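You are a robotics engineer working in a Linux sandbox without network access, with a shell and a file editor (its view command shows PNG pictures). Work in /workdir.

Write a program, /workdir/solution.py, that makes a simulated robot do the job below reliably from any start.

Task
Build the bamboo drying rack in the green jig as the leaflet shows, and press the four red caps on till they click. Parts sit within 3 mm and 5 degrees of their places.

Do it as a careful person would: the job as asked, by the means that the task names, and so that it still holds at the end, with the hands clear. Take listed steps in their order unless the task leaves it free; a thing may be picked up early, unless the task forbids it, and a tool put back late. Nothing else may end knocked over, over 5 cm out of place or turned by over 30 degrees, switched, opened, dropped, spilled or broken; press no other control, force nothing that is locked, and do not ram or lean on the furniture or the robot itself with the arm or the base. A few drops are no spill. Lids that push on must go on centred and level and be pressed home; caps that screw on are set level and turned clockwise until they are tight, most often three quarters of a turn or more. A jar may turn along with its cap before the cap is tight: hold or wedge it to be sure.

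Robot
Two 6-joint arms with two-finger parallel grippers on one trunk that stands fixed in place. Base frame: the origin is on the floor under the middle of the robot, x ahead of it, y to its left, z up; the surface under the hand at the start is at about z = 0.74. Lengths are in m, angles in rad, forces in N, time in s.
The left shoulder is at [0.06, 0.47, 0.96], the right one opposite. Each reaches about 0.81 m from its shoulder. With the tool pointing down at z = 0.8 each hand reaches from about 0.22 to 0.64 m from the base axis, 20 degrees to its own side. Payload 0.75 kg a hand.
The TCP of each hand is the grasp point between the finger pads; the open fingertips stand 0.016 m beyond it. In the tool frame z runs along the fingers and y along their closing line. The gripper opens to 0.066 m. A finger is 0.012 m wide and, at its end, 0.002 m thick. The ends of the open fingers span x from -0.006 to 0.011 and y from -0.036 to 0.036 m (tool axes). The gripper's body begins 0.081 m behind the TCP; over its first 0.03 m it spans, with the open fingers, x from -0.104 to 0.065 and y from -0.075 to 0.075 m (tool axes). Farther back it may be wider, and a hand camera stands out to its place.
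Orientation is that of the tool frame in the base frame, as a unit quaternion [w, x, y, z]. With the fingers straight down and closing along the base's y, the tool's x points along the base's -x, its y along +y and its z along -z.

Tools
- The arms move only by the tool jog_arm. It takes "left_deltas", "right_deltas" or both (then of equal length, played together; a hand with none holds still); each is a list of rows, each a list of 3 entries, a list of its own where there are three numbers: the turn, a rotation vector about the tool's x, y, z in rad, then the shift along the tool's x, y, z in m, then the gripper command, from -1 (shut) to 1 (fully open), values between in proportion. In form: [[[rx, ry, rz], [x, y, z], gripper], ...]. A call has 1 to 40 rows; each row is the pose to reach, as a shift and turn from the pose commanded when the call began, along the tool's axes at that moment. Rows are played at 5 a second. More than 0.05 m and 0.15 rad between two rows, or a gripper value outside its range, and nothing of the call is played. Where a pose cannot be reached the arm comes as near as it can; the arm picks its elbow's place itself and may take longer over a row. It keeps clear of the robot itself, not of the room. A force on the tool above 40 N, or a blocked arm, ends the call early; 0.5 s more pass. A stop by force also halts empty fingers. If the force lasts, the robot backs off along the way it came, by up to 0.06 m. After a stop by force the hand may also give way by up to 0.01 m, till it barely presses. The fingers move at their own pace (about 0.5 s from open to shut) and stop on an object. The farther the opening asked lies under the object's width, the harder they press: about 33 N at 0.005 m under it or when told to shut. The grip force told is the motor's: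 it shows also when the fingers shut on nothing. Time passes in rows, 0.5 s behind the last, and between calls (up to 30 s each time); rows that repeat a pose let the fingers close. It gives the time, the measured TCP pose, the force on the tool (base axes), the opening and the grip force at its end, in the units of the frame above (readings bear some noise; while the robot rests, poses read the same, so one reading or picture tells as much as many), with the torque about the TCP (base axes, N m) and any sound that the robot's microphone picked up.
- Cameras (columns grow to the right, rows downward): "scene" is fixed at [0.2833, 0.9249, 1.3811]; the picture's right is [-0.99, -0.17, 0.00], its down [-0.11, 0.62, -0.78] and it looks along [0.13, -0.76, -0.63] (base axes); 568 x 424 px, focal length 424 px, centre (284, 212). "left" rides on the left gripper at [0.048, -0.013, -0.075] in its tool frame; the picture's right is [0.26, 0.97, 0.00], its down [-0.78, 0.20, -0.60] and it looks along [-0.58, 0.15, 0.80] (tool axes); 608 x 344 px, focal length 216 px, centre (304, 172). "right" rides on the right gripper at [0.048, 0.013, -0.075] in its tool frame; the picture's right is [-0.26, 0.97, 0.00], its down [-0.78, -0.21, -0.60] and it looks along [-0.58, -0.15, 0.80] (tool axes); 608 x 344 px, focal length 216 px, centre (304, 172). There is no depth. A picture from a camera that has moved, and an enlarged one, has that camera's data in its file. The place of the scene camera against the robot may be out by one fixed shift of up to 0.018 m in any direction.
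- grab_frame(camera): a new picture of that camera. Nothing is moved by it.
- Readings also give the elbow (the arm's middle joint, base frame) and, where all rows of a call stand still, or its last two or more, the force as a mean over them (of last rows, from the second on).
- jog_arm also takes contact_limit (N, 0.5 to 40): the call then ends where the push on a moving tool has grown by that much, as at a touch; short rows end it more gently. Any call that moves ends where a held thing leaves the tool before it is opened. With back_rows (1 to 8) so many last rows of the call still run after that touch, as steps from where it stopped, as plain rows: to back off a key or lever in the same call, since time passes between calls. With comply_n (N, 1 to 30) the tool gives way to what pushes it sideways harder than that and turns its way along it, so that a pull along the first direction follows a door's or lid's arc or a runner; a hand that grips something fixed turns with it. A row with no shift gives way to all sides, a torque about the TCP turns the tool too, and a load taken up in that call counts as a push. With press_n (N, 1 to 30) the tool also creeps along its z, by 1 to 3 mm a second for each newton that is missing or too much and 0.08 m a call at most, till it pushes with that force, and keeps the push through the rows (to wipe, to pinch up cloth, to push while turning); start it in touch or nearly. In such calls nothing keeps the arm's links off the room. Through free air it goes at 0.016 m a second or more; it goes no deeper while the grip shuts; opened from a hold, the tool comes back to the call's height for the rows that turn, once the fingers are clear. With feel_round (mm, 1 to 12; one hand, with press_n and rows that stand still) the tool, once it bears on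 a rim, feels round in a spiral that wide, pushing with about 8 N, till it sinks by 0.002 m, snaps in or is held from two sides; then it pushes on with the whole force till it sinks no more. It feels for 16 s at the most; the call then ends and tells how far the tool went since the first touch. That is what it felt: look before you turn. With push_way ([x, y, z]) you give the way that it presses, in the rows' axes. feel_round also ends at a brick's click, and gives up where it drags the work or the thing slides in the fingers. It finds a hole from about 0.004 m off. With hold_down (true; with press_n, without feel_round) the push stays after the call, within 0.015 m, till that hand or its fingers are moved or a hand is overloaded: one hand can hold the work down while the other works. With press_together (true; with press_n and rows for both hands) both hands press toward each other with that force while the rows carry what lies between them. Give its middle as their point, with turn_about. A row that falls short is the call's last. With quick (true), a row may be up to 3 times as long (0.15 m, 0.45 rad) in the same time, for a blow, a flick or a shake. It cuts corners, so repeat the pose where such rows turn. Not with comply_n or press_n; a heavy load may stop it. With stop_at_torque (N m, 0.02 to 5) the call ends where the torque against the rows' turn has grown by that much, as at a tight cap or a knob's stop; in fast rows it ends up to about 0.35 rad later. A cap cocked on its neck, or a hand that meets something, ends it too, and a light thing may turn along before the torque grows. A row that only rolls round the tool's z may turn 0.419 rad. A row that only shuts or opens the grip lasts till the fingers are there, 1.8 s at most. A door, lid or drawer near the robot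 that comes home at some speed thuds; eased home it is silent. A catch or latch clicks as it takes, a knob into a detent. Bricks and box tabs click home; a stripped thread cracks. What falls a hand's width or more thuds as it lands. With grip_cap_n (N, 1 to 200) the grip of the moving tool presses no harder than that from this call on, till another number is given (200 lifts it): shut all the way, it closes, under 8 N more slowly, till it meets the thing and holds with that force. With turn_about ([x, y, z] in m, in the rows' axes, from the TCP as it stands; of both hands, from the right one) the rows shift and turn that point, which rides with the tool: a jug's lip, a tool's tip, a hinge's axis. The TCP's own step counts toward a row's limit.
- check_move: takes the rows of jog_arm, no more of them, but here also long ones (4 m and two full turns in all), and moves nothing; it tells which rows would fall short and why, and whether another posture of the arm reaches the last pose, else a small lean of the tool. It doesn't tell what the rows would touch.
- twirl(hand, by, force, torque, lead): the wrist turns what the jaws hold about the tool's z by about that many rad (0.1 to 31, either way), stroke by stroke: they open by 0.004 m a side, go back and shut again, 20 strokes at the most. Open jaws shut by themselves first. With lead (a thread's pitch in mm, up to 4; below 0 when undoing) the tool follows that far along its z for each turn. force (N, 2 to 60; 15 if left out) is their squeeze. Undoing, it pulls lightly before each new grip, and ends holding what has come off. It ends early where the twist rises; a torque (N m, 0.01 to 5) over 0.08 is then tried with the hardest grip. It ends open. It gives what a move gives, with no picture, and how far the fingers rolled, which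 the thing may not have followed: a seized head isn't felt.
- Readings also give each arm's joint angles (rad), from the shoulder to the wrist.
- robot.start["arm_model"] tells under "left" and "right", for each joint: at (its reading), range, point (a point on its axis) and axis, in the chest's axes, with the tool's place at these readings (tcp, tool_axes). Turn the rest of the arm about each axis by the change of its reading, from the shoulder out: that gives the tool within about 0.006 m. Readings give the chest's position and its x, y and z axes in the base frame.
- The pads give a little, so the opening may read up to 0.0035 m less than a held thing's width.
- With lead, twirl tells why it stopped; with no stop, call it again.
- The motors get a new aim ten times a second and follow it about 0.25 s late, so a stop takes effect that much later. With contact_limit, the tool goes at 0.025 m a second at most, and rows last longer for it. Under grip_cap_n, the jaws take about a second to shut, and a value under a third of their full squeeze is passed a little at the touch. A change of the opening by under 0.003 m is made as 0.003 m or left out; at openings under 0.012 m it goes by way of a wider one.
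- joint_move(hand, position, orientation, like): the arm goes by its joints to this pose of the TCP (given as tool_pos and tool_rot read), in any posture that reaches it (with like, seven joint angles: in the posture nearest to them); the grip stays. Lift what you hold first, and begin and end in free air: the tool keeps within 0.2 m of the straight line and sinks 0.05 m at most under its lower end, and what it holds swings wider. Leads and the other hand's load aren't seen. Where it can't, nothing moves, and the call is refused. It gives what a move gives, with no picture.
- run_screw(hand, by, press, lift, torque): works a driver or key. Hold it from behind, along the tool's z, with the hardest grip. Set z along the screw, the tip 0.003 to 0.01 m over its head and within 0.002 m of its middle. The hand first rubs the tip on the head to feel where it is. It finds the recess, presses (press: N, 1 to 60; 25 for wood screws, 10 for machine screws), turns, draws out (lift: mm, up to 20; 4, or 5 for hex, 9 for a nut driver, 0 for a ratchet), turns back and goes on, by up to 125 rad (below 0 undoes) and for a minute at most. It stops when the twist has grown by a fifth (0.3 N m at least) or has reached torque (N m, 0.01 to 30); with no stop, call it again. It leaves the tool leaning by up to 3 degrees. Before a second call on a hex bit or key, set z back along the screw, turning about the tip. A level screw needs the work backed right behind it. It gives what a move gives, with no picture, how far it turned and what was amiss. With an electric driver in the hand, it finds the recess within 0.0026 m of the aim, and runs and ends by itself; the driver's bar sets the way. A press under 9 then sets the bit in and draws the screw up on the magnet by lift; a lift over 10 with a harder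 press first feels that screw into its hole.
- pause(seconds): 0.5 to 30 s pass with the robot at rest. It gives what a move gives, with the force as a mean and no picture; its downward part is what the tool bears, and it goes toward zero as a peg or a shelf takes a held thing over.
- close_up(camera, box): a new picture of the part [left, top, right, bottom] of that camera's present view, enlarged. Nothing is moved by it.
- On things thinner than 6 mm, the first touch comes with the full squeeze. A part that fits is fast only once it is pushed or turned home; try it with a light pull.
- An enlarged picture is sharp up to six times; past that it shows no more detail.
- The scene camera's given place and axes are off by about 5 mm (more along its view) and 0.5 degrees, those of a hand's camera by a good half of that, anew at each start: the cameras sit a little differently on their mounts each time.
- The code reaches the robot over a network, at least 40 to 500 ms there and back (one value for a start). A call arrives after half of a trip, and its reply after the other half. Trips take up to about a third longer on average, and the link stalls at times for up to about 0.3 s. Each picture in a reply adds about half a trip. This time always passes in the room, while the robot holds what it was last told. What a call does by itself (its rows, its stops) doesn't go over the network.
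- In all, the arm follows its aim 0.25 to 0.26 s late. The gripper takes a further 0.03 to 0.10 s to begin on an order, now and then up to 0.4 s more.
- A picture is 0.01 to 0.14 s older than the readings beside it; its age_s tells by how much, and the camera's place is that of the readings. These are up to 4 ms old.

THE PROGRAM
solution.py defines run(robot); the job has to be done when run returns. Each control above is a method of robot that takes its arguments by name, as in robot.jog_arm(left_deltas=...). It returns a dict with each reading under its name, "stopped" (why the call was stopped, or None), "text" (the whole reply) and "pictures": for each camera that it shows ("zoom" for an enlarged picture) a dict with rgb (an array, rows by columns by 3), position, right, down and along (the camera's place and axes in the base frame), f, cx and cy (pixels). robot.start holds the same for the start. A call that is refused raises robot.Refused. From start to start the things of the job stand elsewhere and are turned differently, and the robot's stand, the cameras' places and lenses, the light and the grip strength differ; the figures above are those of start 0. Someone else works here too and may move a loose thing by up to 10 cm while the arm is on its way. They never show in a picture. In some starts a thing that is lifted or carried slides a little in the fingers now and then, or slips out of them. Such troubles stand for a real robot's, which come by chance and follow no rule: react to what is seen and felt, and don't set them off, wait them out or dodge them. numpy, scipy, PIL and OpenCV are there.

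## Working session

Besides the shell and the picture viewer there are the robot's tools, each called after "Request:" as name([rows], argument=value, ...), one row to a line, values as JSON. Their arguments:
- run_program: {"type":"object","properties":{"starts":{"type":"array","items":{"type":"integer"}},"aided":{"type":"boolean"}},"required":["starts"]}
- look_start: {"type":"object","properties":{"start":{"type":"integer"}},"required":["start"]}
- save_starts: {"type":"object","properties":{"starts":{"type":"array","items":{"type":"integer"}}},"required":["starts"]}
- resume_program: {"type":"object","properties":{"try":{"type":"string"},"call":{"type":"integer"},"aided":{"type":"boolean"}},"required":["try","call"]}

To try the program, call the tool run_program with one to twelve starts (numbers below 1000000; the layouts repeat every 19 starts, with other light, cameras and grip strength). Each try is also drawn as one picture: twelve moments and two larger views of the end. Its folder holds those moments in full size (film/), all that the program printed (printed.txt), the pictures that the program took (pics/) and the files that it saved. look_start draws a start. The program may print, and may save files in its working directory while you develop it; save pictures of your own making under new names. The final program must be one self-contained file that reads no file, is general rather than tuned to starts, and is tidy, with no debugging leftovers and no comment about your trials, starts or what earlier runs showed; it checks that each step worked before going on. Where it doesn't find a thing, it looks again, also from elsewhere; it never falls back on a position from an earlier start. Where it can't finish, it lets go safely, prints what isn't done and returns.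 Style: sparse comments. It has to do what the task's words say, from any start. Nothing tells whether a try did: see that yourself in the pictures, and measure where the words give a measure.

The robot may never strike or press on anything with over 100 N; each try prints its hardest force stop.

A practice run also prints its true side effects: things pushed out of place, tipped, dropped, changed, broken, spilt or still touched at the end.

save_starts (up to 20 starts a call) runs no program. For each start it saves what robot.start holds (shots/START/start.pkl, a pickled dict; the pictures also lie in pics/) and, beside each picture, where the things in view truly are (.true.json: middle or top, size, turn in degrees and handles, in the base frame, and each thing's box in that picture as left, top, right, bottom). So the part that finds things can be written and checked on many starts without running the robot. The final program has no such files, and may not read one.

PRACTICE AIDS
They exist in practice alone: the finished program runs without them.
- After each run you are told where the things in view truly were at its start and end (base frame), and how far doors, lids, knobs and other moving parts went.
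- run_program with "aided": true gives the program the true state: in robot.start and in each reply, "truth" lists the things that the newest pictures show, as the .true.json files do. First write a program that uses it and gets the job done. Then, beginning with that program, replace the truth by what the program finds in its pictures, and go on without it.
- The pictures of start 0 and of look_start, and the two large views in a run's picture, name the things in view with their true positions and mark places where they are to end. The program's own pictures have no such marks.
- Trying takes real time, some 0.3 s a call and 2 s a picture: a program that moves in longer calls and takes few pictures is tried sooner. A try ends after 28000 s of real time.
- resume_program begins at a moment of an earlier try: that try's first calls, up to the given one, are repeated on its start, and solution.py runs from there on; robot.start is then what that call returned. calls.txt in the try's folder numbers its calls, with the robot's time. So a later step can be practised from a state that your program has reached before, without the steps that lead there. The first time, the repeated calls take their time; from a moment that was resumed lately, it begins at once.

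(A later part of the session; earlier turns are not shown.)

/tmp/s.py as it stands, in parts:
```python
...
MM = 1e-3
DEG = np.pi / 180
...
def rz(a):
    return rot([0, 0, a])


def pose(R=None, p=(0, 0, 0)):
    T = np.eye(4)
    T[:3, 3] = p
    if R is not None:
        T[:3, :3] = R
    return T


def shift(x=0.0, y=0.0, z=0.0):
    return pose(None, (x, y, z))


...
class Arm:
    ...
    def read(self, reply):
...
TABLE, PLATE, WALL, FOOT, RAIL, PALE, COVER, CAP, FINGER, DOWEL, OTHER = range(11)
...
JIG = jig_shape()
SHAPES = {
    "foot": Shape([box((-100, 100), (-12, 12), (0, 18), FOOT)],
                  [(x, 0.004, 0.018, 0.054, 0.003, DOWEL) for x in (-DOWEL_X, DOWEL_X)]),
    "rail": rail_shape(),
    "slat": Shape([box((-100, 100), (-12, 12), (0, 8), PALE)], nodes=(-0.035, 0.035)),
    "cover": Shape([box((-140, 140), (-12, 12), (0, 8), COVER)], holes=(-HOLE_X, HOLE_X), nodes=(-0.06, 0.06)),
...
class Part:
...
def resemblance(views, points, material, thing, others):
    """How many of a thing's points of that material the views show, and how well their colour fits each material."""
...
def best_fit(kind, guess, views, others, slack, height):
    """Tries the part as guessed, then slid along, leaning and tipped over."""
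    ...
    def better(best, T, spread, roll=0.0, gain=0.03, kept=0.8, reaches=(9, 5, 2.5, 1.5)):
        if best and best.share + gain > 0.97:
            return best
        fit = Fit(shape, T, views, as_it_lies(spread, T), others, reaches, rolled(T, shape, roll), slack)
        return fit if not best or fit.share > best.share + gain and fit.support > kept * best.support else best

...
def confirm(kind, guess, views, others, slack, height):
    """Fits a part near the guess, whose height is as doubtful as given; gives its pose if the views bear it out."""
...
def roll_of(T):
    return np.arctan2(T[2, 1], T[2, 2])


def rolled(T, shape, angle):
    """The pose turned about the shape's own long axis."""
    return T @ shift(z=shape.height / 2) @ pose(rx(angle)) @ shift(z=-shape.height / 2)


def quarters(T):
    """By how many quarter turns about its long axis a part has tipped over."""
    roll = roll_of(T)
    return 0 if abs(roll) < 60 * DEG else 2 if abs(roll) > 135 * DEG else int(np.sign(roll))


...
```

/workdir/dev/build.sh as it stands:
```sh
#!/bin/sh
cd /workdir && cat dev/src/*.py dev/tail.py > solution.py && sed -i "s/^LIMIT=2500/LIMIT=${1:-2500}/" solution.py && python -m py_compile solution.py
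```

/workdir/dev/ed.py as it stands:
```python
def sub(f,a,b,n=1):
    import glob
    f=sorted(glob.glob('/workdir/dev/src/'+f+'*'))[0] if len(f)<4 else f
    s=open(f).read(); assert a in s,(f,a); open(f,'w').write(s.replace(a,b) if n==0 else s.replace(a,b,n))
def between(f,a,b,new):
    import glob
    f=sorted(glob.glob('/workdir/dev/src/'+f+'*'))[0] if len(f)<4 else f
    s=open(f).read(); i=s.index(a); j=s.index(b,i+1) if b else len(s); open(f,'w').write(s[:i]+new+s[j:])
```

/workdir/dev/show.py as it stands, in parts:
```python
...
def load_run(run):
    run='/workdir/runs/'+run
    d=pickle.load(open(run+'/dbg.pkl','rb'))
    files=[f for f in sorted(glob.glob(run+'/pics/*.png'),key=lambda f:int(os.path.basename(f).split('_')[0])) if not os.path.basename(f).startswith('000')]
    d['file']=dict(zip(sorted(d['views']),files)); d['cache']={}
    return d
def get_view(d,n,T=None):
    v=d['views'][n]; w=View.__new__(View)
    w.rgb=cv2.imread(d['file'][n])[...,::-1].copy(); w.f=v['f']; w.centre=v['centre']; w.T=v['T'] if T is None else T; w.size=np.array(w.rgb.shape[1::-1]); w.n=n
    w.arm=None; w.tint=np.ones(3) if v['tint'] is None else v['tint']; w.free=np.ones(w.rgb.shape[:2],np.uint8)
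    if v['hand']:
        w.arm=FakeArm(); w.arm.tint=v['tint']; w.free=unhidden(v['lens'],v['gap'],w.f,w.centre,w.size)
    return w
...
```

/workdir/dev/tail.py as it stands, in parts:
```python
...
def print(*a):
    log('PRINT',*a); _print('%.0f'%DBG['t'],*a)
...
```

```bash
cd /workdir && sed -n '100,235p' dev/src/e_world.py; sed -n '60,160p' dev/src/g_bench.py
```

```text
            on = view.project(apply(T, crest(shape, T)))
            beside = view.project(apply(lying(T, shape, 0), shape.core * [1, 0, 1] + [0, side * 0.019, 0]))
            use = view.clear(on) & view.clear(beside) & (view.cast(beside, others + [(shape, T)])[1] == TABLE)
            light = view.colours(np.array([on, beside]))[:, use, 1] + 1
            ratios += list(light[1] / light[0])
        if len(ratios) > 10 and np.median(ratios) > 0.85:
            return False
    return True


def best_fit(kind, guess, views, others, slack, height):
    """Tries the part as guessed, then slid along, leaning and tipped over."""
    shape, spread = SHAPES[kind], loose_spread(kind, height)
    level = np.minimum(spread, [1, 1, 1, 0.01, 0.003, 1])

    def better(best, T, spread, roll=0.0, gain=0.03, kept=0.8, reaches=(9, 5, 2.5, 1.5)):
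        if best and best.share + gain > 0.97:
            return best
        fit = Fit(shape, T, views, as_it_lies(spread, T), others, reaches, rolled(T, shape, roll), slack)
        return fit if not best or fit.share > best.share + gain and fit.support > kept * best.support else best

    guess = lying(guess, shape, quarters(guess))
    best = better(better(None, guess, level), guess, level, reaches=(3, 1.5, 1.5))
    if kind == "cap":
        best = better(best, shift(*(best.T - guess)[:2, 3]) @ guess, level)
        upright = lying(guess, shape, 0)
        tipped = [upright] + [lying(upright @ pose(rz(k * np.pi / 4)), shape, 1) for k in range(4)]
    else:
        slid = guess @ shift((inv(guess) @ best.T)[0, 3] + lengthwise(views, shape, best.T, others))
        if norm((slid - best.T)[:2, 3] @ guess[:2, 0]) > 3 * MM:
            best, first = better(best, slid, level, kept=0.9), best
            guess = guess if best is first else slid
        if kind == "rail":
            for slid in (best.T @ shift(-NOTCH_PITCH), best.T @ shift(NOTCH_PITCH)):
                best = better(best, lying(slid, shape, quarters(slid)), level, kept=0.9)
        for roll in {"rail": (0,), "foot": (0, -0.3, 0.3)}.get(kind, (0, -0.7, 0.7)):
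            best = better(best, guess, spread, roll)
        tipped = [lying(guess, shape, turns) for turns in ((0, 1) if kind in THIN else (0, 1, -1))
                  if turns != quarters(guess)]
    for T in tipped:
        best = better(best, T, spread, gain=0.08, kept=0.7)
    return best


def confirm(kind, guess, views, others, slack, height):
    """Fits a part near the guess, whose height is as doubtful as given; gives its pose if the views bear it out."""
    shape, others = SHAPES[kind], nearby(others, guess)
    views = best_views(views, shape, guess, 3)
    if not views:
        return None
    best = best_fit(kind, guess, views, others, slack, height)
    T = best.T
    shown, colours = resemblance(views, crest(shape, T), shape.material, (shape, T), others)
    colour = colours[shape.material]
    trace("confirm", kind, best, shown, colour)
    enough, sure = (1.35, 0.74) if kind == "rail" else (1.15, 0.8)
    good = shown > 0.5 and best.share > 0.4 and (colour + best.share > enough or best.share > sure and colour > 0.12)
    if kind == "foot":
        pegs = resemblance(views, shape.pegs, DOWEL, (shape, T), others)[1][DOWEL]
        good = shown > 0.5 and pegs > 0.3 and best.share + pegs + min(colour, 0.4) > 1.4
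    if kind == "cap" and hollow(views, T) or kind in THIN and T[2, 2] < -0.5:
        T = rolled(T, shape, np.pi)
    return T if good else None


def slid_along(view, shape, fit, others):
    """A fit somewhere else along the shape's own length that suits the view much better, or else the given one."""
    if fit.share > 0.88:
        return fit
    spread = as_it_lies(np.array([0.005, 0.0025, 0.001, 0.02, 0.005, 0.01]), fit.T)
    slid = [Fit(shape, fit.T @ shift(sign * x), [view], spread, others, (5, 2, 1.5))
            for x in np.arange(0.02, 0.105, 0.008) for sign in (-1, 1)]
    trace("slid", fit, slid)
    better = [other for other in slid if other.share > fit.share + 0.12 and other.support > fit.support]
    return max(better, key=lambda other: other.share, default=fit)


def candidates(chart, kind, table):
    shape = SHAPES[kind]
    evidence = chart.evidence(shape.material)
    if kind == "cap":
        score, turned = chart.rectangles(evidence, 0.017, 0.017, 0.022, [0])
    else:
        score, turned = chart.rectangles(evidence, shape.length, 0.02, 0.014, np.arange(-90, 90, 3) * DEG)
    for _ in range(COUNTS[kind] + 4):
        at = np.unravel_index(score.argmax(), score.shape)
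        if score[at] < (0.76 if kind == "cap" else 0.3):
            break
        T = pose(rz(turned[at]), np.r_[chart.points[at][:2], table + 0.009 * (kind in THIN)])
        trace("candidate", kind, T, score[at])
        local = np.abs(apply(inv(T), chart.points))
        score[(local[..., 0] < max(0.7 * shape.length, 0.018)) & (local[..., 1] < 0.018)] = -1
        yield T


def settled(shape, T, things):
    """The pose in which the shape comes to rest if it is let down on the things, no lower than T."""
    flat, x = pose(rz(heading(T)), T[:3, 3]), np.linspace(-0.5, 0.5, 41) * shape.length
    z = np.arange(0.001, 0.08, 0.002)
    P = apply(flat, np.stack(np.meshgrid(x, [-0.008, 0, 0.008], z, indexing="ij"), -1).reshape(-1, 3))
    solid = np.any([other.distance(apply(inv(S), P)) < 0 for other, S in things], axis=0)
    ground = (solid.reshape(len(x), 3, -1) * (z + 0.001)).max((1, 2))
    slopes = np.linspace(-0.4, 0.4, 81) * (shape.length > 0.1)
    heights = (ground - slopes[:, None] * x).max(1)
    i = (heights + 0.005 * np.abs(slopes)).argmin()
    return flat @ pose(ry(-np.arctan(slopes[i])), (0, 0, heights[i]))


def overlap(A, B, kind):
    x, y, _ = np.abs(apply(inv(A), B[:3, 3]))
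    return x < SHAPES[kind].length / 2 + 0.005 and y < 0.014


def roll_of(T):
    return np.arctan2(T[2, 1], T[2, 2])


def rolled(T, shape, angle):
    """The pose turned about the shape's own long axis."""
    return T @ shift(z=shape.height / 2) @ pose(rx(angle)) @ shift(z=-shape.height / 2)


def quarters(T):
    """By how many quarter turns about its long axis a part has tipped over."""
    roll = roll_of(T)
    return 0 if abs(roll) < 60 * DEG else 2 if abs(roll) > 135 * DEG else int(np.sign(roll))


def lying(T, shape, turns):
    """The pose in which the shape lies on the same ground, tipped over by so many quarter turns."""
    rise = (shape.bounds[1, 1] - shape.height / 2) * (turns % 2 - quarters(T) % 2)
    return shift(z=rise) @ rolled(T, shape, turns * np.pi / 2 - roll_of(T))
            if arm.posture(T[i]) is not None:
                return T[i]
        raise Trouble("a place is out of sight")

    def look(self, arm, points, side=(0, 0, 1), distance=0.22, yaw=None, earlier=()):
        self.take_over(arm)
        goal = self.lookout(arm, points, side, distance, heading(arm.tool) + np.pi if yaw is None else yaw, earlier)
        arm.opening = OPEN
        self.travel(arm, goal, self.clear_height)
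        return self.frame(arm, points, 22)

    def look_twice(self, arm, points, across, distance, yaw=None):
        first = self.look(arm, points, [0, 0, 1] - 0.35 * across, distance, yaw)
        return [first, self.look(arm, points, [0, 0, 1] + 0.35 * across, distance, yaw, [first])]

    def look_down(self, x, y, half, arm=None):
        arm = arm or self.arms["left" if y > 0 else "right"]
        steps = np.linspace(-half, half, 6)
        points = np.array([(x + dx, y + dy, self.table + 0.01) for dx in steps for dy in steps])
        return self.look(arm, points, distance=2.4 * half, yaw=0)

    def scan(self, wide):
        """Pictures of the whole table and their chart; places that the fingers hid are looked at again."""
        x, y = self.jig[:2, 3]
        columns = np.array([0.56, 0.33, 0.11, -0.11, -0.33, -0.56] if wide else [0.44, 0.22, 0, -0.22, -0.44])
        rows = (-0.07, 0.08, 0.23) if wide else (-0.01, 0.2)
        views = [self.look_down(x + dx, y + dy, 0.14)
                 for i, dy in enumerate(columns) for dx in rows[::(-1) ** i]]
        chart = Chart((x - 0.24, y - 0.68), (0.64, 1.32), self.table + 0.014, 0.003)
        for view in views:
            chart.add(view)
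        wanted = (np.abs(chart.points[..., :2] - [x + 0.09, y]) < [0.21, 0.52]).all(-1)
        for _ in range(4):
            blind = cv2.blur((wanted & (chart.weight < 0.05)).astype(np.float32), (15, 15))
            if blind.max() < 0.05:
                break
            spot = chart.points.reshape(-1, 3)[blind.argmax()]
            wanted &= norm(chart.points - spot, axis=-1) > 0.04
            with suppress(Trouble):
                views.append(self.look_down(*spot[:2], 0.08))
                chart.add(views[-1])
        return views, chart

    def misses(self, part):
        """How often a close look has found no such part at that place on the table."""
        return sum(kind == part.kind and overlap(T, part.T, kind) and not self.on_jig(T) for kind, T in self.missed)

    def list_parts(self, kind, guesses, views, most_misses):
        """Adds the parts that the views bear out; those that lie tipped, or where none was found before, come last."""
        def suspicion(part):
            return abs(quarters(part.T)) + 2 * self.misses(part)

        wanted = COUNTS[kind] - len(self.placed(kind))
        for guess in guesses:
            if sum(not suspicion(part) for part in self.loose(kind)) == wanted:
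                break
            known = self.placed(kind) + self.loose(kind)
            beyond = guess[0, 3] > self.jig[0, 3] + (0.24 if kind == "slat" else 0.38)
            if beyond or any(overlap(part.T, guess, kind) for part in known):
                continue
            T = confirm(kind, guess, views, self.things(), 1 * MM, (4 if kind in THIN else 1.5) * MM)
            if T is None or any(overlap(part.T, T, kind) for part in known) or self.misses(Part(kind, T)) > most_misses:
                continue
            if kind != "slat" or self.on_jig(T) or stands_out(views, SHAPES[kind], T, self.things()):
                self.parts.append(Part(kind, T))
        for part in sorted(self.loose(kind), key=suspicion)[wanted:]:
            self.parts.remove(part)

    def caps_on_rack(self, views):
        chart = Chart(self.jig[:2, 3] - [0.13, 0.17], (0.26, 0.34), self.jig[2, 3] + 0.05, 0.003)
        for view in views:
            chart.add(view)
        rack = self.things(*self.placed("foot"))
        return [settled(SHAPES["cap"], T, rack) for T in candidates(chart, "cap", self.table)]

    def survey(self, wide=False, expected=()):
        """Lists the loose parts anew."""
        views, chart = self.scan(wide)
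        expected = list(expected) + [(part.kind, part.T) for part in self.parts if not part.placed]
        self.parts = [part for part in self.parts if part.placed]
        for kind, shape in SHAPES.items():
            guesses = [T for name, T in expected if name == kind]
            guesses += [settled(shape, T, self.things()) for T in candidates(chart, kind, self.table)]
            guesses += self.caps_on_rack(views) if kind == "cap" and self.placed("slat") else []
            self.list_parts(kind, guesses, views, np.inf if wide else 1)
        for kind in THIN:
            level = [part.T for part in self.loose(kind) if (np.abs(part.T[2, :2]) < [0.03, 0.1]).all()]
            self.bearers.setdefault(kind, [T for T in level if T[2, 3] > self.table + 0.008])
        trace("survey", self, chart, views)

    def views_of(self, arm, part, yaw=None):
        shape = part.shape
        points = apply(part.T, np.vstack([shape.core, shape.pegs, shape.bounds, shape.bounds * [1, -1, 1]]))
        across = unit(np.cross([0, 0, 1], part.T[:3, 0]))
        if part.kind == "cap":
            points = part.middle + 0.025 * np.array([(1, 0, 0), (-1, 0, 0), (0, 1, 0), (0, -1, 0), (0, 0, 0)])
        if part.kind == "cap" and quarters(part.T) % 2 == 0:
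            across = unit(np.cross([0, 0, 1], part.middle - arm.shoulder))
        self.views = self.look_twice(arm, points, across, 0.2 if shape.length < 0.25 else 0.23, yaw)
        return self.views
```

```bash
cd /workdir && python dev/show.py 071_start5037 488 490 539
```

```text
(no output)
```

View /workdir/pics/a.png

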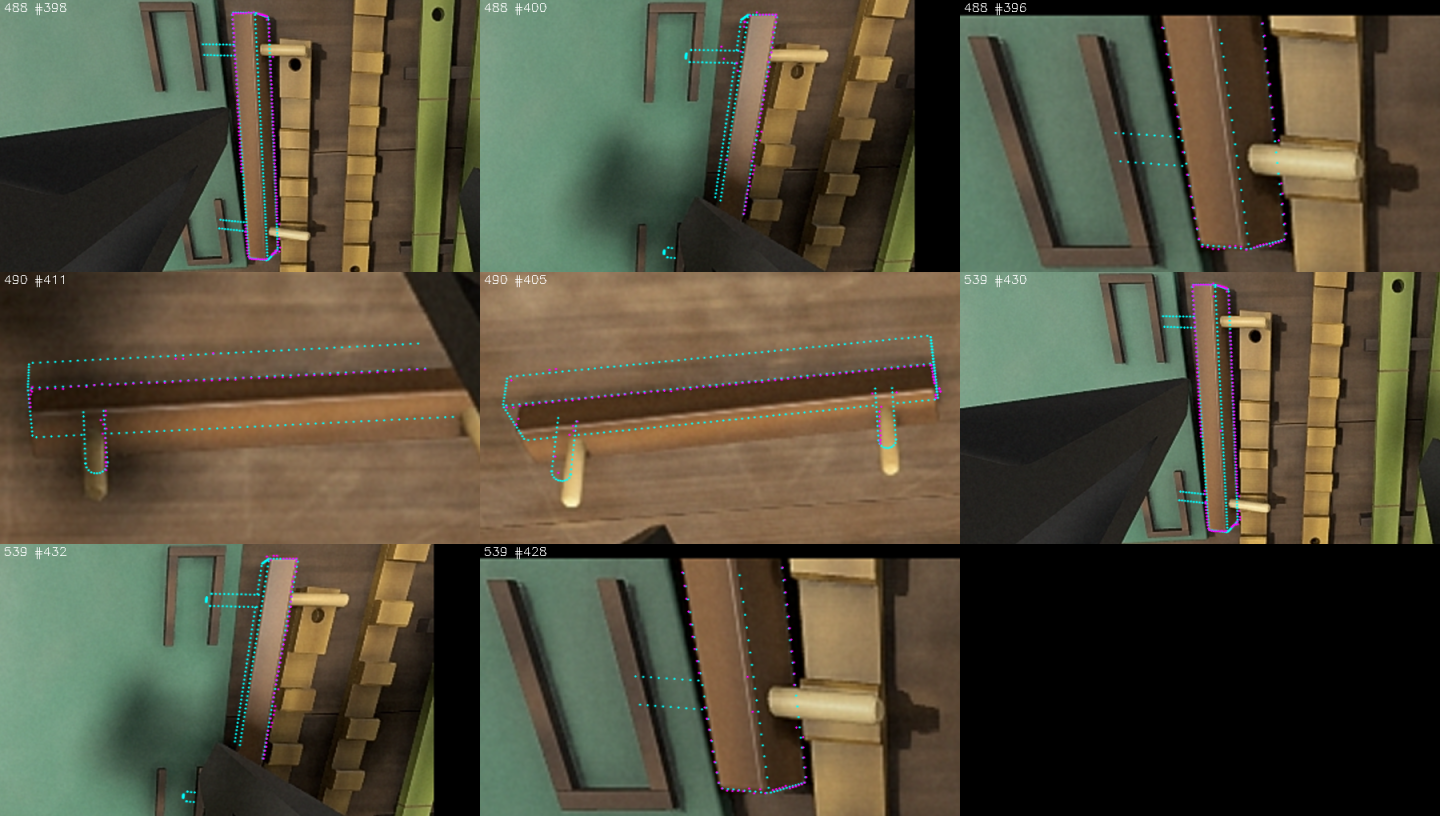

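```bash
cd /workdir && python - <<'E'
exec(open('dev/ed.py').read())
sub('e_w','''        best = better(best, T, spread, gain=0.08, kept=0.7)
    return best
''','''        best = better(best, T, spread, gain=0.08, kept=0.7)
    if kind == "foot" and quarters(best.T):
        best = better(best, rolled(best.T, shape, np.pi), spread, gain=0.01)
    return best
''')
sub('e_w','''length / 2 + 0.005 and y < 0.014''','''length / 2 + 0.005 and y < (0.02 if kind == "foot" else 0.014)''')
E
cat dev/lib.py | head -20; cat > /tmp/t.py <<'E'
import sys; sys.argv=['x']
exec(open('/workdir/dev/show.py').read().split("if __name__")[0])
d=load_run('071_start5037')
for fid in (488,539,588):
    f=d['fits'][fid]; views=[get_view(d,n,T) for n,T,_,_ in f['views']]
    others=[(JIG,shift(.4081,.2159,.7528)),(SHAPES['rail'],pose(rz(-5*DEG),(.467,.418,.7405)))]
    for dy in (-.008,0,.008):
        g=pose(rz(-2.4*DEG),(.409,.398+dy,.741))
        T=confirm('foot',g,views,others,MM,1.5*MM)
        b=best_fit('foot',g,views,others,MM,1.5*MM)
        print(fid,dy,None if T is None else 'ok',(b.T[:3,3]*1e3).round(1),round(roll_of(b.T)/DEG),round(b.share,2))
E
python /tmp/t.py
```

```text
import pickle,glob,sys,os
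import numpy as np
np.set_printoptions(precision=4,suppress=True,linewidth=200)
def trace(*a): pass
_src=''.join(open(f).read() for f in sorted(glob.glob('/workdir/dev/src/*.py')))
exec(compile(_src,'src','exec'))
def load_views(path):
    d=pickle.load(open(path+'/views.pkl','rb'))
    vs=[]
    for v in d['views']:
        w=View.__new__(View); w.__dict__.update(v); w.arm=None; w.size=np.array(w.rgb.shape[1::-1]); vs.append(w)
    d['views']=vs
    return d
KIND={'dowelled foot':'foot','notched rail':'rail','green cover strip':'cover','bamboo slat':'slat','dowel cap':'cap'}
def truth_pose(t):
    k=KIND[t['name']]; h={'foot':.054}.get(k,SHAPES[k].height)
    return k,pose(rz((t['yaw']+(90 if k=='foot' else 0))*DEG),np.array(t['centre'])-[0,0,h/2])
def save(ims,name='a',cols=3,scale=1):
    H=max(i.shape[0] for i in ims);W=max(i.shape[1] for i in ims)
    rows=(len(ims)+cols-1)//cols
488 -0.008 None [408.9 399.6 754.8] 107 0.84
488 0 None [408.9 391.5 742. ] -5 0.53
488 0.008 ok [409.3 400.5 742.9] -20 0.51
539 -0.008 None [409.2 399.7 755.3] 109 0.86
539 0 None [409.2 391.8 742.2] -4 0.53
539 0.008 ok [408.8 399.8 743. ] -22 0.52
588 -0.008 None [409.2 399.7 754.7] 106 0.85
588 0 None [409.2 390.5 741.3] -7 0.62
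588 0.008 None [408.9 392.3 751.2] -95 0.59
```

```bash
cd /workdir && ls && cat dev/final.py && wc -l dev/src/* && cat /tmp/t.py
```

```text
__pycache__
dev
pics
runs
shots
solution.py
start0
"""Writes the final solution.py: the sources without trace calls."""
import glob,re,ast,sys
s=''.join(open(f).read() for f in sorted(glob.glob('/workdir/dev/src/*.py')))
s=''.join(l for l in s.splitlines(True) if not re.match(r'\s*trace\(',l))
s=re.sub(r'\n{4,}','\n\n\n',s)
s=re.sub(r'(\S)\n\n(# -----)',r'\1\n\n\n\2',s)
assert not re.search(r'(?<!np.)trace',s)
tree=ast.parse(s)
# unused names
for fn in ast.walk(tree):
    if isinstance(fn,ast.FunctionDef):
        st={n.id for n in ast.walk(fn) if isinstance(n,ast.Name) and isinstance(n.ctx,ast.Store)}|{a.arg for a in fn.args.args}
        ld={n.id for n in ast.walk(fn) if isinstance(n,ast.Name) and isinstance(n.ctx,ast.Load)}
        u=st-ld-{'_','self'}
        if u: print('unused in',fn.name,u)
words=re.findall(r'\w+',s)
from collections import Counter
c=Counter(words)
print('once:',[n.name for n in ast.walk(tree) if isinstance(n,(ast.FunctionDef,ast.ClassDef)) and c[n.name]<2],
      [t.id for n in tree.body if isinstance(n,ast.Assign) for t in ast.walk(n) if isinstance(t,ast.Name) and c[t.id]<2],
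      [n.attr for n in ast.walk(tree) if isinstance(n,ast.Attribute) and isinstance(n.ctx,ast.Store) and c[n.attr]<2])
open(sys.argv[1] if len(sys.argv)>1 else '/workdir/solution.py','w').write(s)
print(s.count('\n'),'lines')
   105 dev/src/a_geom.py
   240 dev/src/b_arm.py
   168 dev/src/c_shapes.py
    44 dev/src/d_colour.py
   304 dev/src/e_vision.py
   233 dev/src/e_world.py
   186 dev/src/f_calib.py
   178 dev/src/g_bench.py
   358 dev/src/h_plan.py
   639 dev/src/i_build.py
  2455 total
import sys; sys.argv=['x']
exec(open('/workdir/dev/show.py').read().split("if __name__")[0])
d=load_run('071_start5037')
for fid in (488,539,588):
    f=d['fits'][fid]; views=[get_view(d,n,T) for n,T,_,_ in f['views']]
    others=[(JIG,shift(.4081,.2159,.7528)),(SHAPES['rail'],pose(rz(-5*DEG),(.467,.418,.7405)))]
    for dy in (-.008,0,.008):
        g=pose(rz(-2.4*DEG),(.409,.398+dy,.741))
        T=confirm('foot',g,views,others,MM,1.5*MM)
        b=best_fit('foot',g,views,others,MM,1.5*MM)
        print(fid,dy,None if T is None else 'ok',(b.T[:3,3]*1e3).round(1),round(roll_of(b.T)/DEG),round(b.share,2))
```

```bash
cd /workdir && cat dev/src/e_world.py
```

```text
# ---------------------------------------------------------------- parts

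class Part:
    def __init__(self, kind, T):
        self.kind, self.shape, self.T = kind, SHAPES[kind], T
        self.seat = None

    @property
    def placed(self):
        return self.seat is not None

    @property
    def middle(self):
        return apply(self.T, [0, 0, self.shape.height / 2])


def crest(shape, T):
    """Points along the face that is up."""
    if not quarters(T):
        return shape.core
    return shape.core * [1, 0, 0] + [0, 0, 0.004] + T[2, :3] * [0, shape.bounds[1, 1] - MM, 0.003]


def resemblance(views, points, material, thing, others):
    """How many of a thing's points of that material the views show, and how well their colour fits each material."""
    P = apply(thing[1], points)
    shown, total = np.zeros(len(P)), np.zeros(OTHER + 1)
    for view in views:
        uv = view.project(P)
        depth, face = view.cast(uv, [thing])
        seen = view.shows(P) & (face == material) & (depth <= view.cast(uv, others)[0])
        total += view.likeness(view.colours(uv[None])[0])[seen].sum(0)
        shown += seen
    total[RAIL] += 0.6 * total[PALE]
    return (shown > 0).mean(), total / max(shown.sum(), 1)


def lengthwise(views, shape, T, others):
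    """By how much the shape has to slide along itself for the colours to fit best."""
    points, material = (shape.pegs, DOWEL) if len(shape.pegs) else (crest(shape, T), shape.material)
    steps = np.arange(-25, 26) * 2 * MM
    P, score = apply(T, points + steps[:, None, None] * [1, 0, 0]), -20 * np.abs(steps)
    for view in views:
        uv, depth = view.project(P), apply(inv(view.T), P)[..., 2]
        in_front = view.cast(uv.reshape(-1, 2), others)[0].reshape(depth.shape) > depth - 2 * MM
        score += (view.shows(P) * in_front * (view.likeness(view.colours(uv))[..., material] - 0.3)).sum(1)
    return steps[score.argmax()]


def hollow(views, T):
    """Whether the end that should be a cap's top shows the hole."""
    for view in views:
        if unit(view.T[:3, 3] - T[:3, 3]) @ T[:3, 2] > 0.2 and view.shows(apply(T, [0, 0, 0.018])):
            rings = apply(T, [circle(0, radius, 0.018)[0] for radius in (0.002, 0.006)])
            inner, outer = np.median(view.colours(view.project(rings))[..., 0], axis=1)
            trace("hollow", inner, outer)
            if inner < 0.7 * outer:
                return True
    return False


def best_views(views, shape, T, count):
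    """Views that show the shape large, from above and from different sides."""
    P = apply(T, shape.core)
    sights = unit(np.array([view.T[:3, 3] - T[:3, 3] for view in views]))
    worth = np.array([view.shows(P) * np.sqrt(view.f) / norm(view.T[:3, 3] - T[:3, 3]) for view in views])
    worth *= sights[:, 2:] ** 4
    chosen, covered = [], np.zeros(len(P))
    while len(chosen) < count and worth.any():
        i = int((np.sqrt(covered + worth) - np.sqrt(covered)).sum(1).argmax())
        chosen.append(views[i])
        covered += worth[i]
        worth *= np.minimum(norm(sights - sights[i], axis=1, keepdims=True) / 0.3 + 0.02, 1) ** 2
        worth[i] = 0
    return chosen


def nearby(things, T, radius=0.3):
    return [(shape, S) for shape, S in things if norm(S[:2, 3] - T[:2, 3]) < radius]


def loose_spread(kind, height):
    if kind == "cap":
        return np.array([0.01, 0.01, height, 1e-3, 1e-3, 0.5])
    roll = 0.3 if kind in THIN else 0.1 if kind == "foot" else 5 * height
    return np.array([0.015, 0.01, height, roll, 8 * height, 0.06])


def as_it_lies(spread, T):
    return spread[[0, 2, 1, 3, 5, 4]] if quarters(T) % 2 else spread


def stands_out(views, shape, T, others):
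    """False where it is as bright beside the part as on it, as on a sheet of paper."""
    for side in (-1, 1):
        ratios = []
        for view in best_views(views, shape, T, 3):
            on = view.project(apply(T, crest(shape, T)))
            beside = view.project(apply(lying(T, shape, 0), shape.core * [1, 0, 1] + [0, side * 0.019, 0]))
            use = view.clear(on) & view.clear(beside) & (view.cast(beside, others + [(shape, T)])[1] == TABLE)
            light = view.colours(np.array([on, beside]))[:, use, 1] + 1
            ratios += list(light[1] / light[0])
        if len(ratios) > 10 and np.median(ratios) > 0.85:
            return False
    return True


def best_fit(kind, guess, views, others, slack, height):
    """Tries the part as guessed, then slid along, leaning and tipped over."""
    shape, spread = SHAPES[kind], loose_spread(kind, height)
    level = np.minimum(spread, [1, 1, 1, 0.01, 0.003, 1])

    def better(best, T, spread, roll=0.0, gain=0.03, kept=0.8, reaches=(9, 5, 2.5, 1.5)):
        if best and best.share + gain > 0.97:
            return best
        fit = Fit(shape, T, views, as_it_lies(spread, T), others, reaches, rolled(T, shape, roll), slack)
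        return fit if not best or fit.share > best.share + gain and fit.support > kept * best.support else best

    guess = lying(guess, shape, quarters(guess))
    best = better(better(None, guess, level), guess, level, reaches=(3, 1.5, 1.5))
    if kind == "cap":
        best = better(best, shift(*(best.T - guess)[:2, 3]) @ guess, level)
        upright = lying(guess, shape, 0)
        tipped = [upright] + [lying(upright @ pose(rz(k * np.pi / 4)), shape, 1) for k in range(4)]
    else:
        slid = guess @ shift((inv(guess) @ best.T)[0, 3] + lengthwise(views, shape, best.T, others))
        if norm((slid - best.T)[:2, 3] @ guess[:2, 0]) > 3 * MM:
            best, first = better(best, slid, level, kept=0.9), best
            guess = guess if best is first else slid
        if kind == "rail":
            for slid in (best.T @ shift(-NOTCH_PITCH), best.T @ shift(NOTCH_PITCH)):
                best = better(best, lying(slid, shape, quarters(slid)), level, kept=0.9)
        for roll in {"rail": (0,), "foot": (0, -0.3, 0.3)}.get(kind, (0, -0.7, 0.7)):
            best = better(best, guess, spread, roll)
        tipped = [lying(guess, shape, turns) for turns in ((0, 1) if kind in THIN else (0, 1, -1))
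                  if turns != quarters(guess)]
    for T in tipped:
        best = better(best, T, spread, gain=0.08, kept=0.7)
    if kind == "foot" and quarters(best.T):
        best = better(best, rolled(best.T, shape, np.pi), spread, gain=0.01)
    return best


def confirm(kind, guess, views, others, slack, height):
    """Fits a part near the guess, whose height is as doubtful as given; gives its pose if the views bear it out."""
    shape, others = SHAPES[kind], nearby(others, guess)
    views = best_views(views, shape, guess, 3)
    if not views:
        return None
    best = best_fit(kind, guess, views, others, slack, height)
    T = best.T
    shown, colours = resemblance(views, crest(shape, T), shape.material, (shape, T), others)
    colour = colours[shape.material]
    trace("confirm", kind, best, shown, colour)
    enough, sure = (1.35, 0.74) if kind == "rail" else (1.15, 0.8)
    good = shown > 0.5 and best.share > 0.4 and (colour + best.share > enough or best.share > sure and colour > 0.12)
    if kind == "foot":
        pegs = resemblance(views, shape.pegs, DOWEL, (shape, T), others)[1][DOWEL]
        good = shown > 0.5 and pegs > 0.3 and best.share + pegs + min(colour, 0.4) > 1.4
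    if kind == "cap" and hollow(views, T) or kind in THIN and T[2, 2] < -0.5:
        T = rolled(T, shape, np.pi)
    return T if good else None


def slid_along(view, shape, fit, others):
    """A fit somewhere else along the shape's own length that suits the view much better, or else the given one."""
    if fit.share > 0.88:
        return fit
    spread = as_it_lies(np.array([0.005, 0.0025, 0.001, 0.02, 0.005, 0.01]), fit.T)
    slid = [Fit(shape, fit.T @ shift(sign * x), [view], spread, others, (5, 2, 1.5))
            for x in np.arange(0.02, 0.105, 0.008) for sign in (-1, 1)]
    trace("slid", fit, slid)
    better = [other for other in slid if other.share > fit.share + 0.12 and other.support > fit.support]
    return max(better, key=lambda other: other.share, default=fit)


def candidates(chart, kind, table):
    shape = SHAPES[kind]
    evidence = chart.evidence(shape.material)
    if kind == "cap":
        score, turned = chart.rectangles(evidence, 0.017, 0.017, 0.022, [0])
    else:
        score, turned = chart.rectangles(evidence, shape.length, 0.02, 0.014, np.arange(-90, 90, 3) * DEG)
    for _ in range(COUNTS[kind] + 4):
        at = np.unravel_index(score.argmax(), score.shape)
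        if score[at] < (0.76 if kind == "cap" else 0.3):
            break
        T = pose(rz(turned[at]), np.r_[chart.points[at][:2], table + 0.009 * (kind in THIN)])
        trace("candidate", kind, T, score[at])
        local = np.abs(apply(inv(T), chart.points))
        score[(local[..., 0] < max(0.7 * shape.length, 0.018)) & (local[..., 1] < 0.018)] = -1
        yield T


def settled(shape, T, things):
    """The pose in which the shape comes to rest if it is let down on the things, no lower than T."""
    flat, x = pose(rz(heading(T)), T[:3, 3]), np.linspace(-0.5, 0.5, 41) * shape.length
    z = np.arange(0.001, 0.08, 0.002)
    P = apply(flat, np.stack(np.meshgrid(x, [-0.008, 0, 0.008], z, indexing="ij"), -1).reshape(-1, 3))
    solid = np.any([other.distance(apply(inv(S), P)) < 0 for other, S in things], axis=0)
    ground = (solid.reshape(len(x), 3, -1) * (z + 0.001)).max((1, 2))
    slopes = np.linspace(-0.4, 0.4, 81) * (shape.length > 0.1)
    heights = (ground - slopes[:, None] * x).max(1)
    i = (heights + 0.005 * np.abs(slopes)).argmin()
    return flat @ pose(ry(-np.arctan(slopes[i])), (0, 0, heights[i]))


def overlap(A, B, kind):
    x, y, _ = np.abs(apply(inv(A), B[:3, 3]))
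    return x < SHAPES[kind].length / 2 + 0.005 and y < (0.02 if kind == "foot" else 0.014)


def roll_of(T):
    return np.arctan2(T[2, 1], T[2, 2])


def rolled(T, shape, angle):
    """The pose turned about the shape's own long axis."""
    return T @ shift(z=shape.height / 2) @ pose(rx(angle)) @ shift(z=-shape.height / 2)


def quarters(T):
    """By how many quarter turns about its long axis a part has tipped over."""
    roll = roll_of(T)
    return 0 if abs(roll) < 60 * DEG else 2 if abs(roll) > 135 * DEG else int(np.sign(roll))


def lying(T, shape, turns):
    """The pose in which the shape lies on the same ground, tipped over by so many quarter turns."""
    rise = (shape.bounds[1, 1] - shape.height / 2) * (turns % 2 - quarters(T) % 2)
    return shift(z=rise) @ rolled(T, shape, turns * np.pi / 2 - roll_of(T))
```

```bash
cd /workdir && cat dev/ed.py && python - <<'E'
exec(open('dev/ed.py').read())
sub('e_w','''    if kind == "foot" and quarters(best.T):
        best = better(best, rolled(best.T, shape, np.pi), spread, gain=0.01)
    return best
''','''    if kind == "foot" and quarters(best.T):
        flipped = better(None, rolled(best.T, shape, np.pi), spread)
        best = max(best, flipped, key=lambda fit: fit.share + peg_colour(views, fit.T, others))
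    return best
''')
sub('e_w','''        pegs = resemblance(views, shape.pegs, DOWEL, (shape, T), others)[1][DOWEL]
''','''        pegs = peg_colour(views, T, others)
''')
sub('e_w','''def lengthwise(views''','''def peg_colour(views, T, others):
    return resemblance(views, SHAPES["foot"].pegs, DOWEL, (SHAPES["foot"], T), others)[1][DOWEL]


def lengthwise(views''')
E
sh dev/build.sh; python /tmp/t.py
```

```text
def sub(f,a,b,n=1):
    import glob
    f=sorted(glob.glob('/workdir/dev/src/'+f+'*'))[0] if len(f)<4 else f
    s=open(f).read(); assert a in s,(f,a); open(f,'w').write(s.replace(a,b) if n==0 else s.replace(a,b,n))
def between(f,a,b,new):
    import glob
    f=sorted(glob.glob('/workdir/dev/src/'+f+'*'))[0] if len(f)<4 else f
    s=open(f).read(); i=s.index(a); j=s.index(b,i+1) if b else len(s); open(f,'w').write(s[:i]+new+s[j:])
488 -0.008 ok [408.1 382.8 751.7] -72 0.83
488 0 None [408.9 391.5 742. ] -5 0.53
488 0.008 ok [409.3 400.5 742.9] -20 0.51
539 -0.008 ok [408.1 382.8 751.6] -72 0.77
539 0 None [409.2 391.8 742.2] -4 0.53
539 0.008 ok [408.8 399.8 743. ] -22 0.52
588 -0.008 ok [408.3 382.9 751.9] -71 0.8
588 0 None [409.2 390.5 741.3] -7 0.62
588 0.008 None [408.9 392.3 751.2] -95 0.59
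```

```bash
cd /workdir && python dev/final.py && awk 'length>120' solution.py | head; python -c "import ast;ast.parse(open('solution.py').read())"; cp solution.py dev/final_072.py; cp -r dev/src dev/src_072
```

```text
once: ['run'] [] []
2421 lines
```

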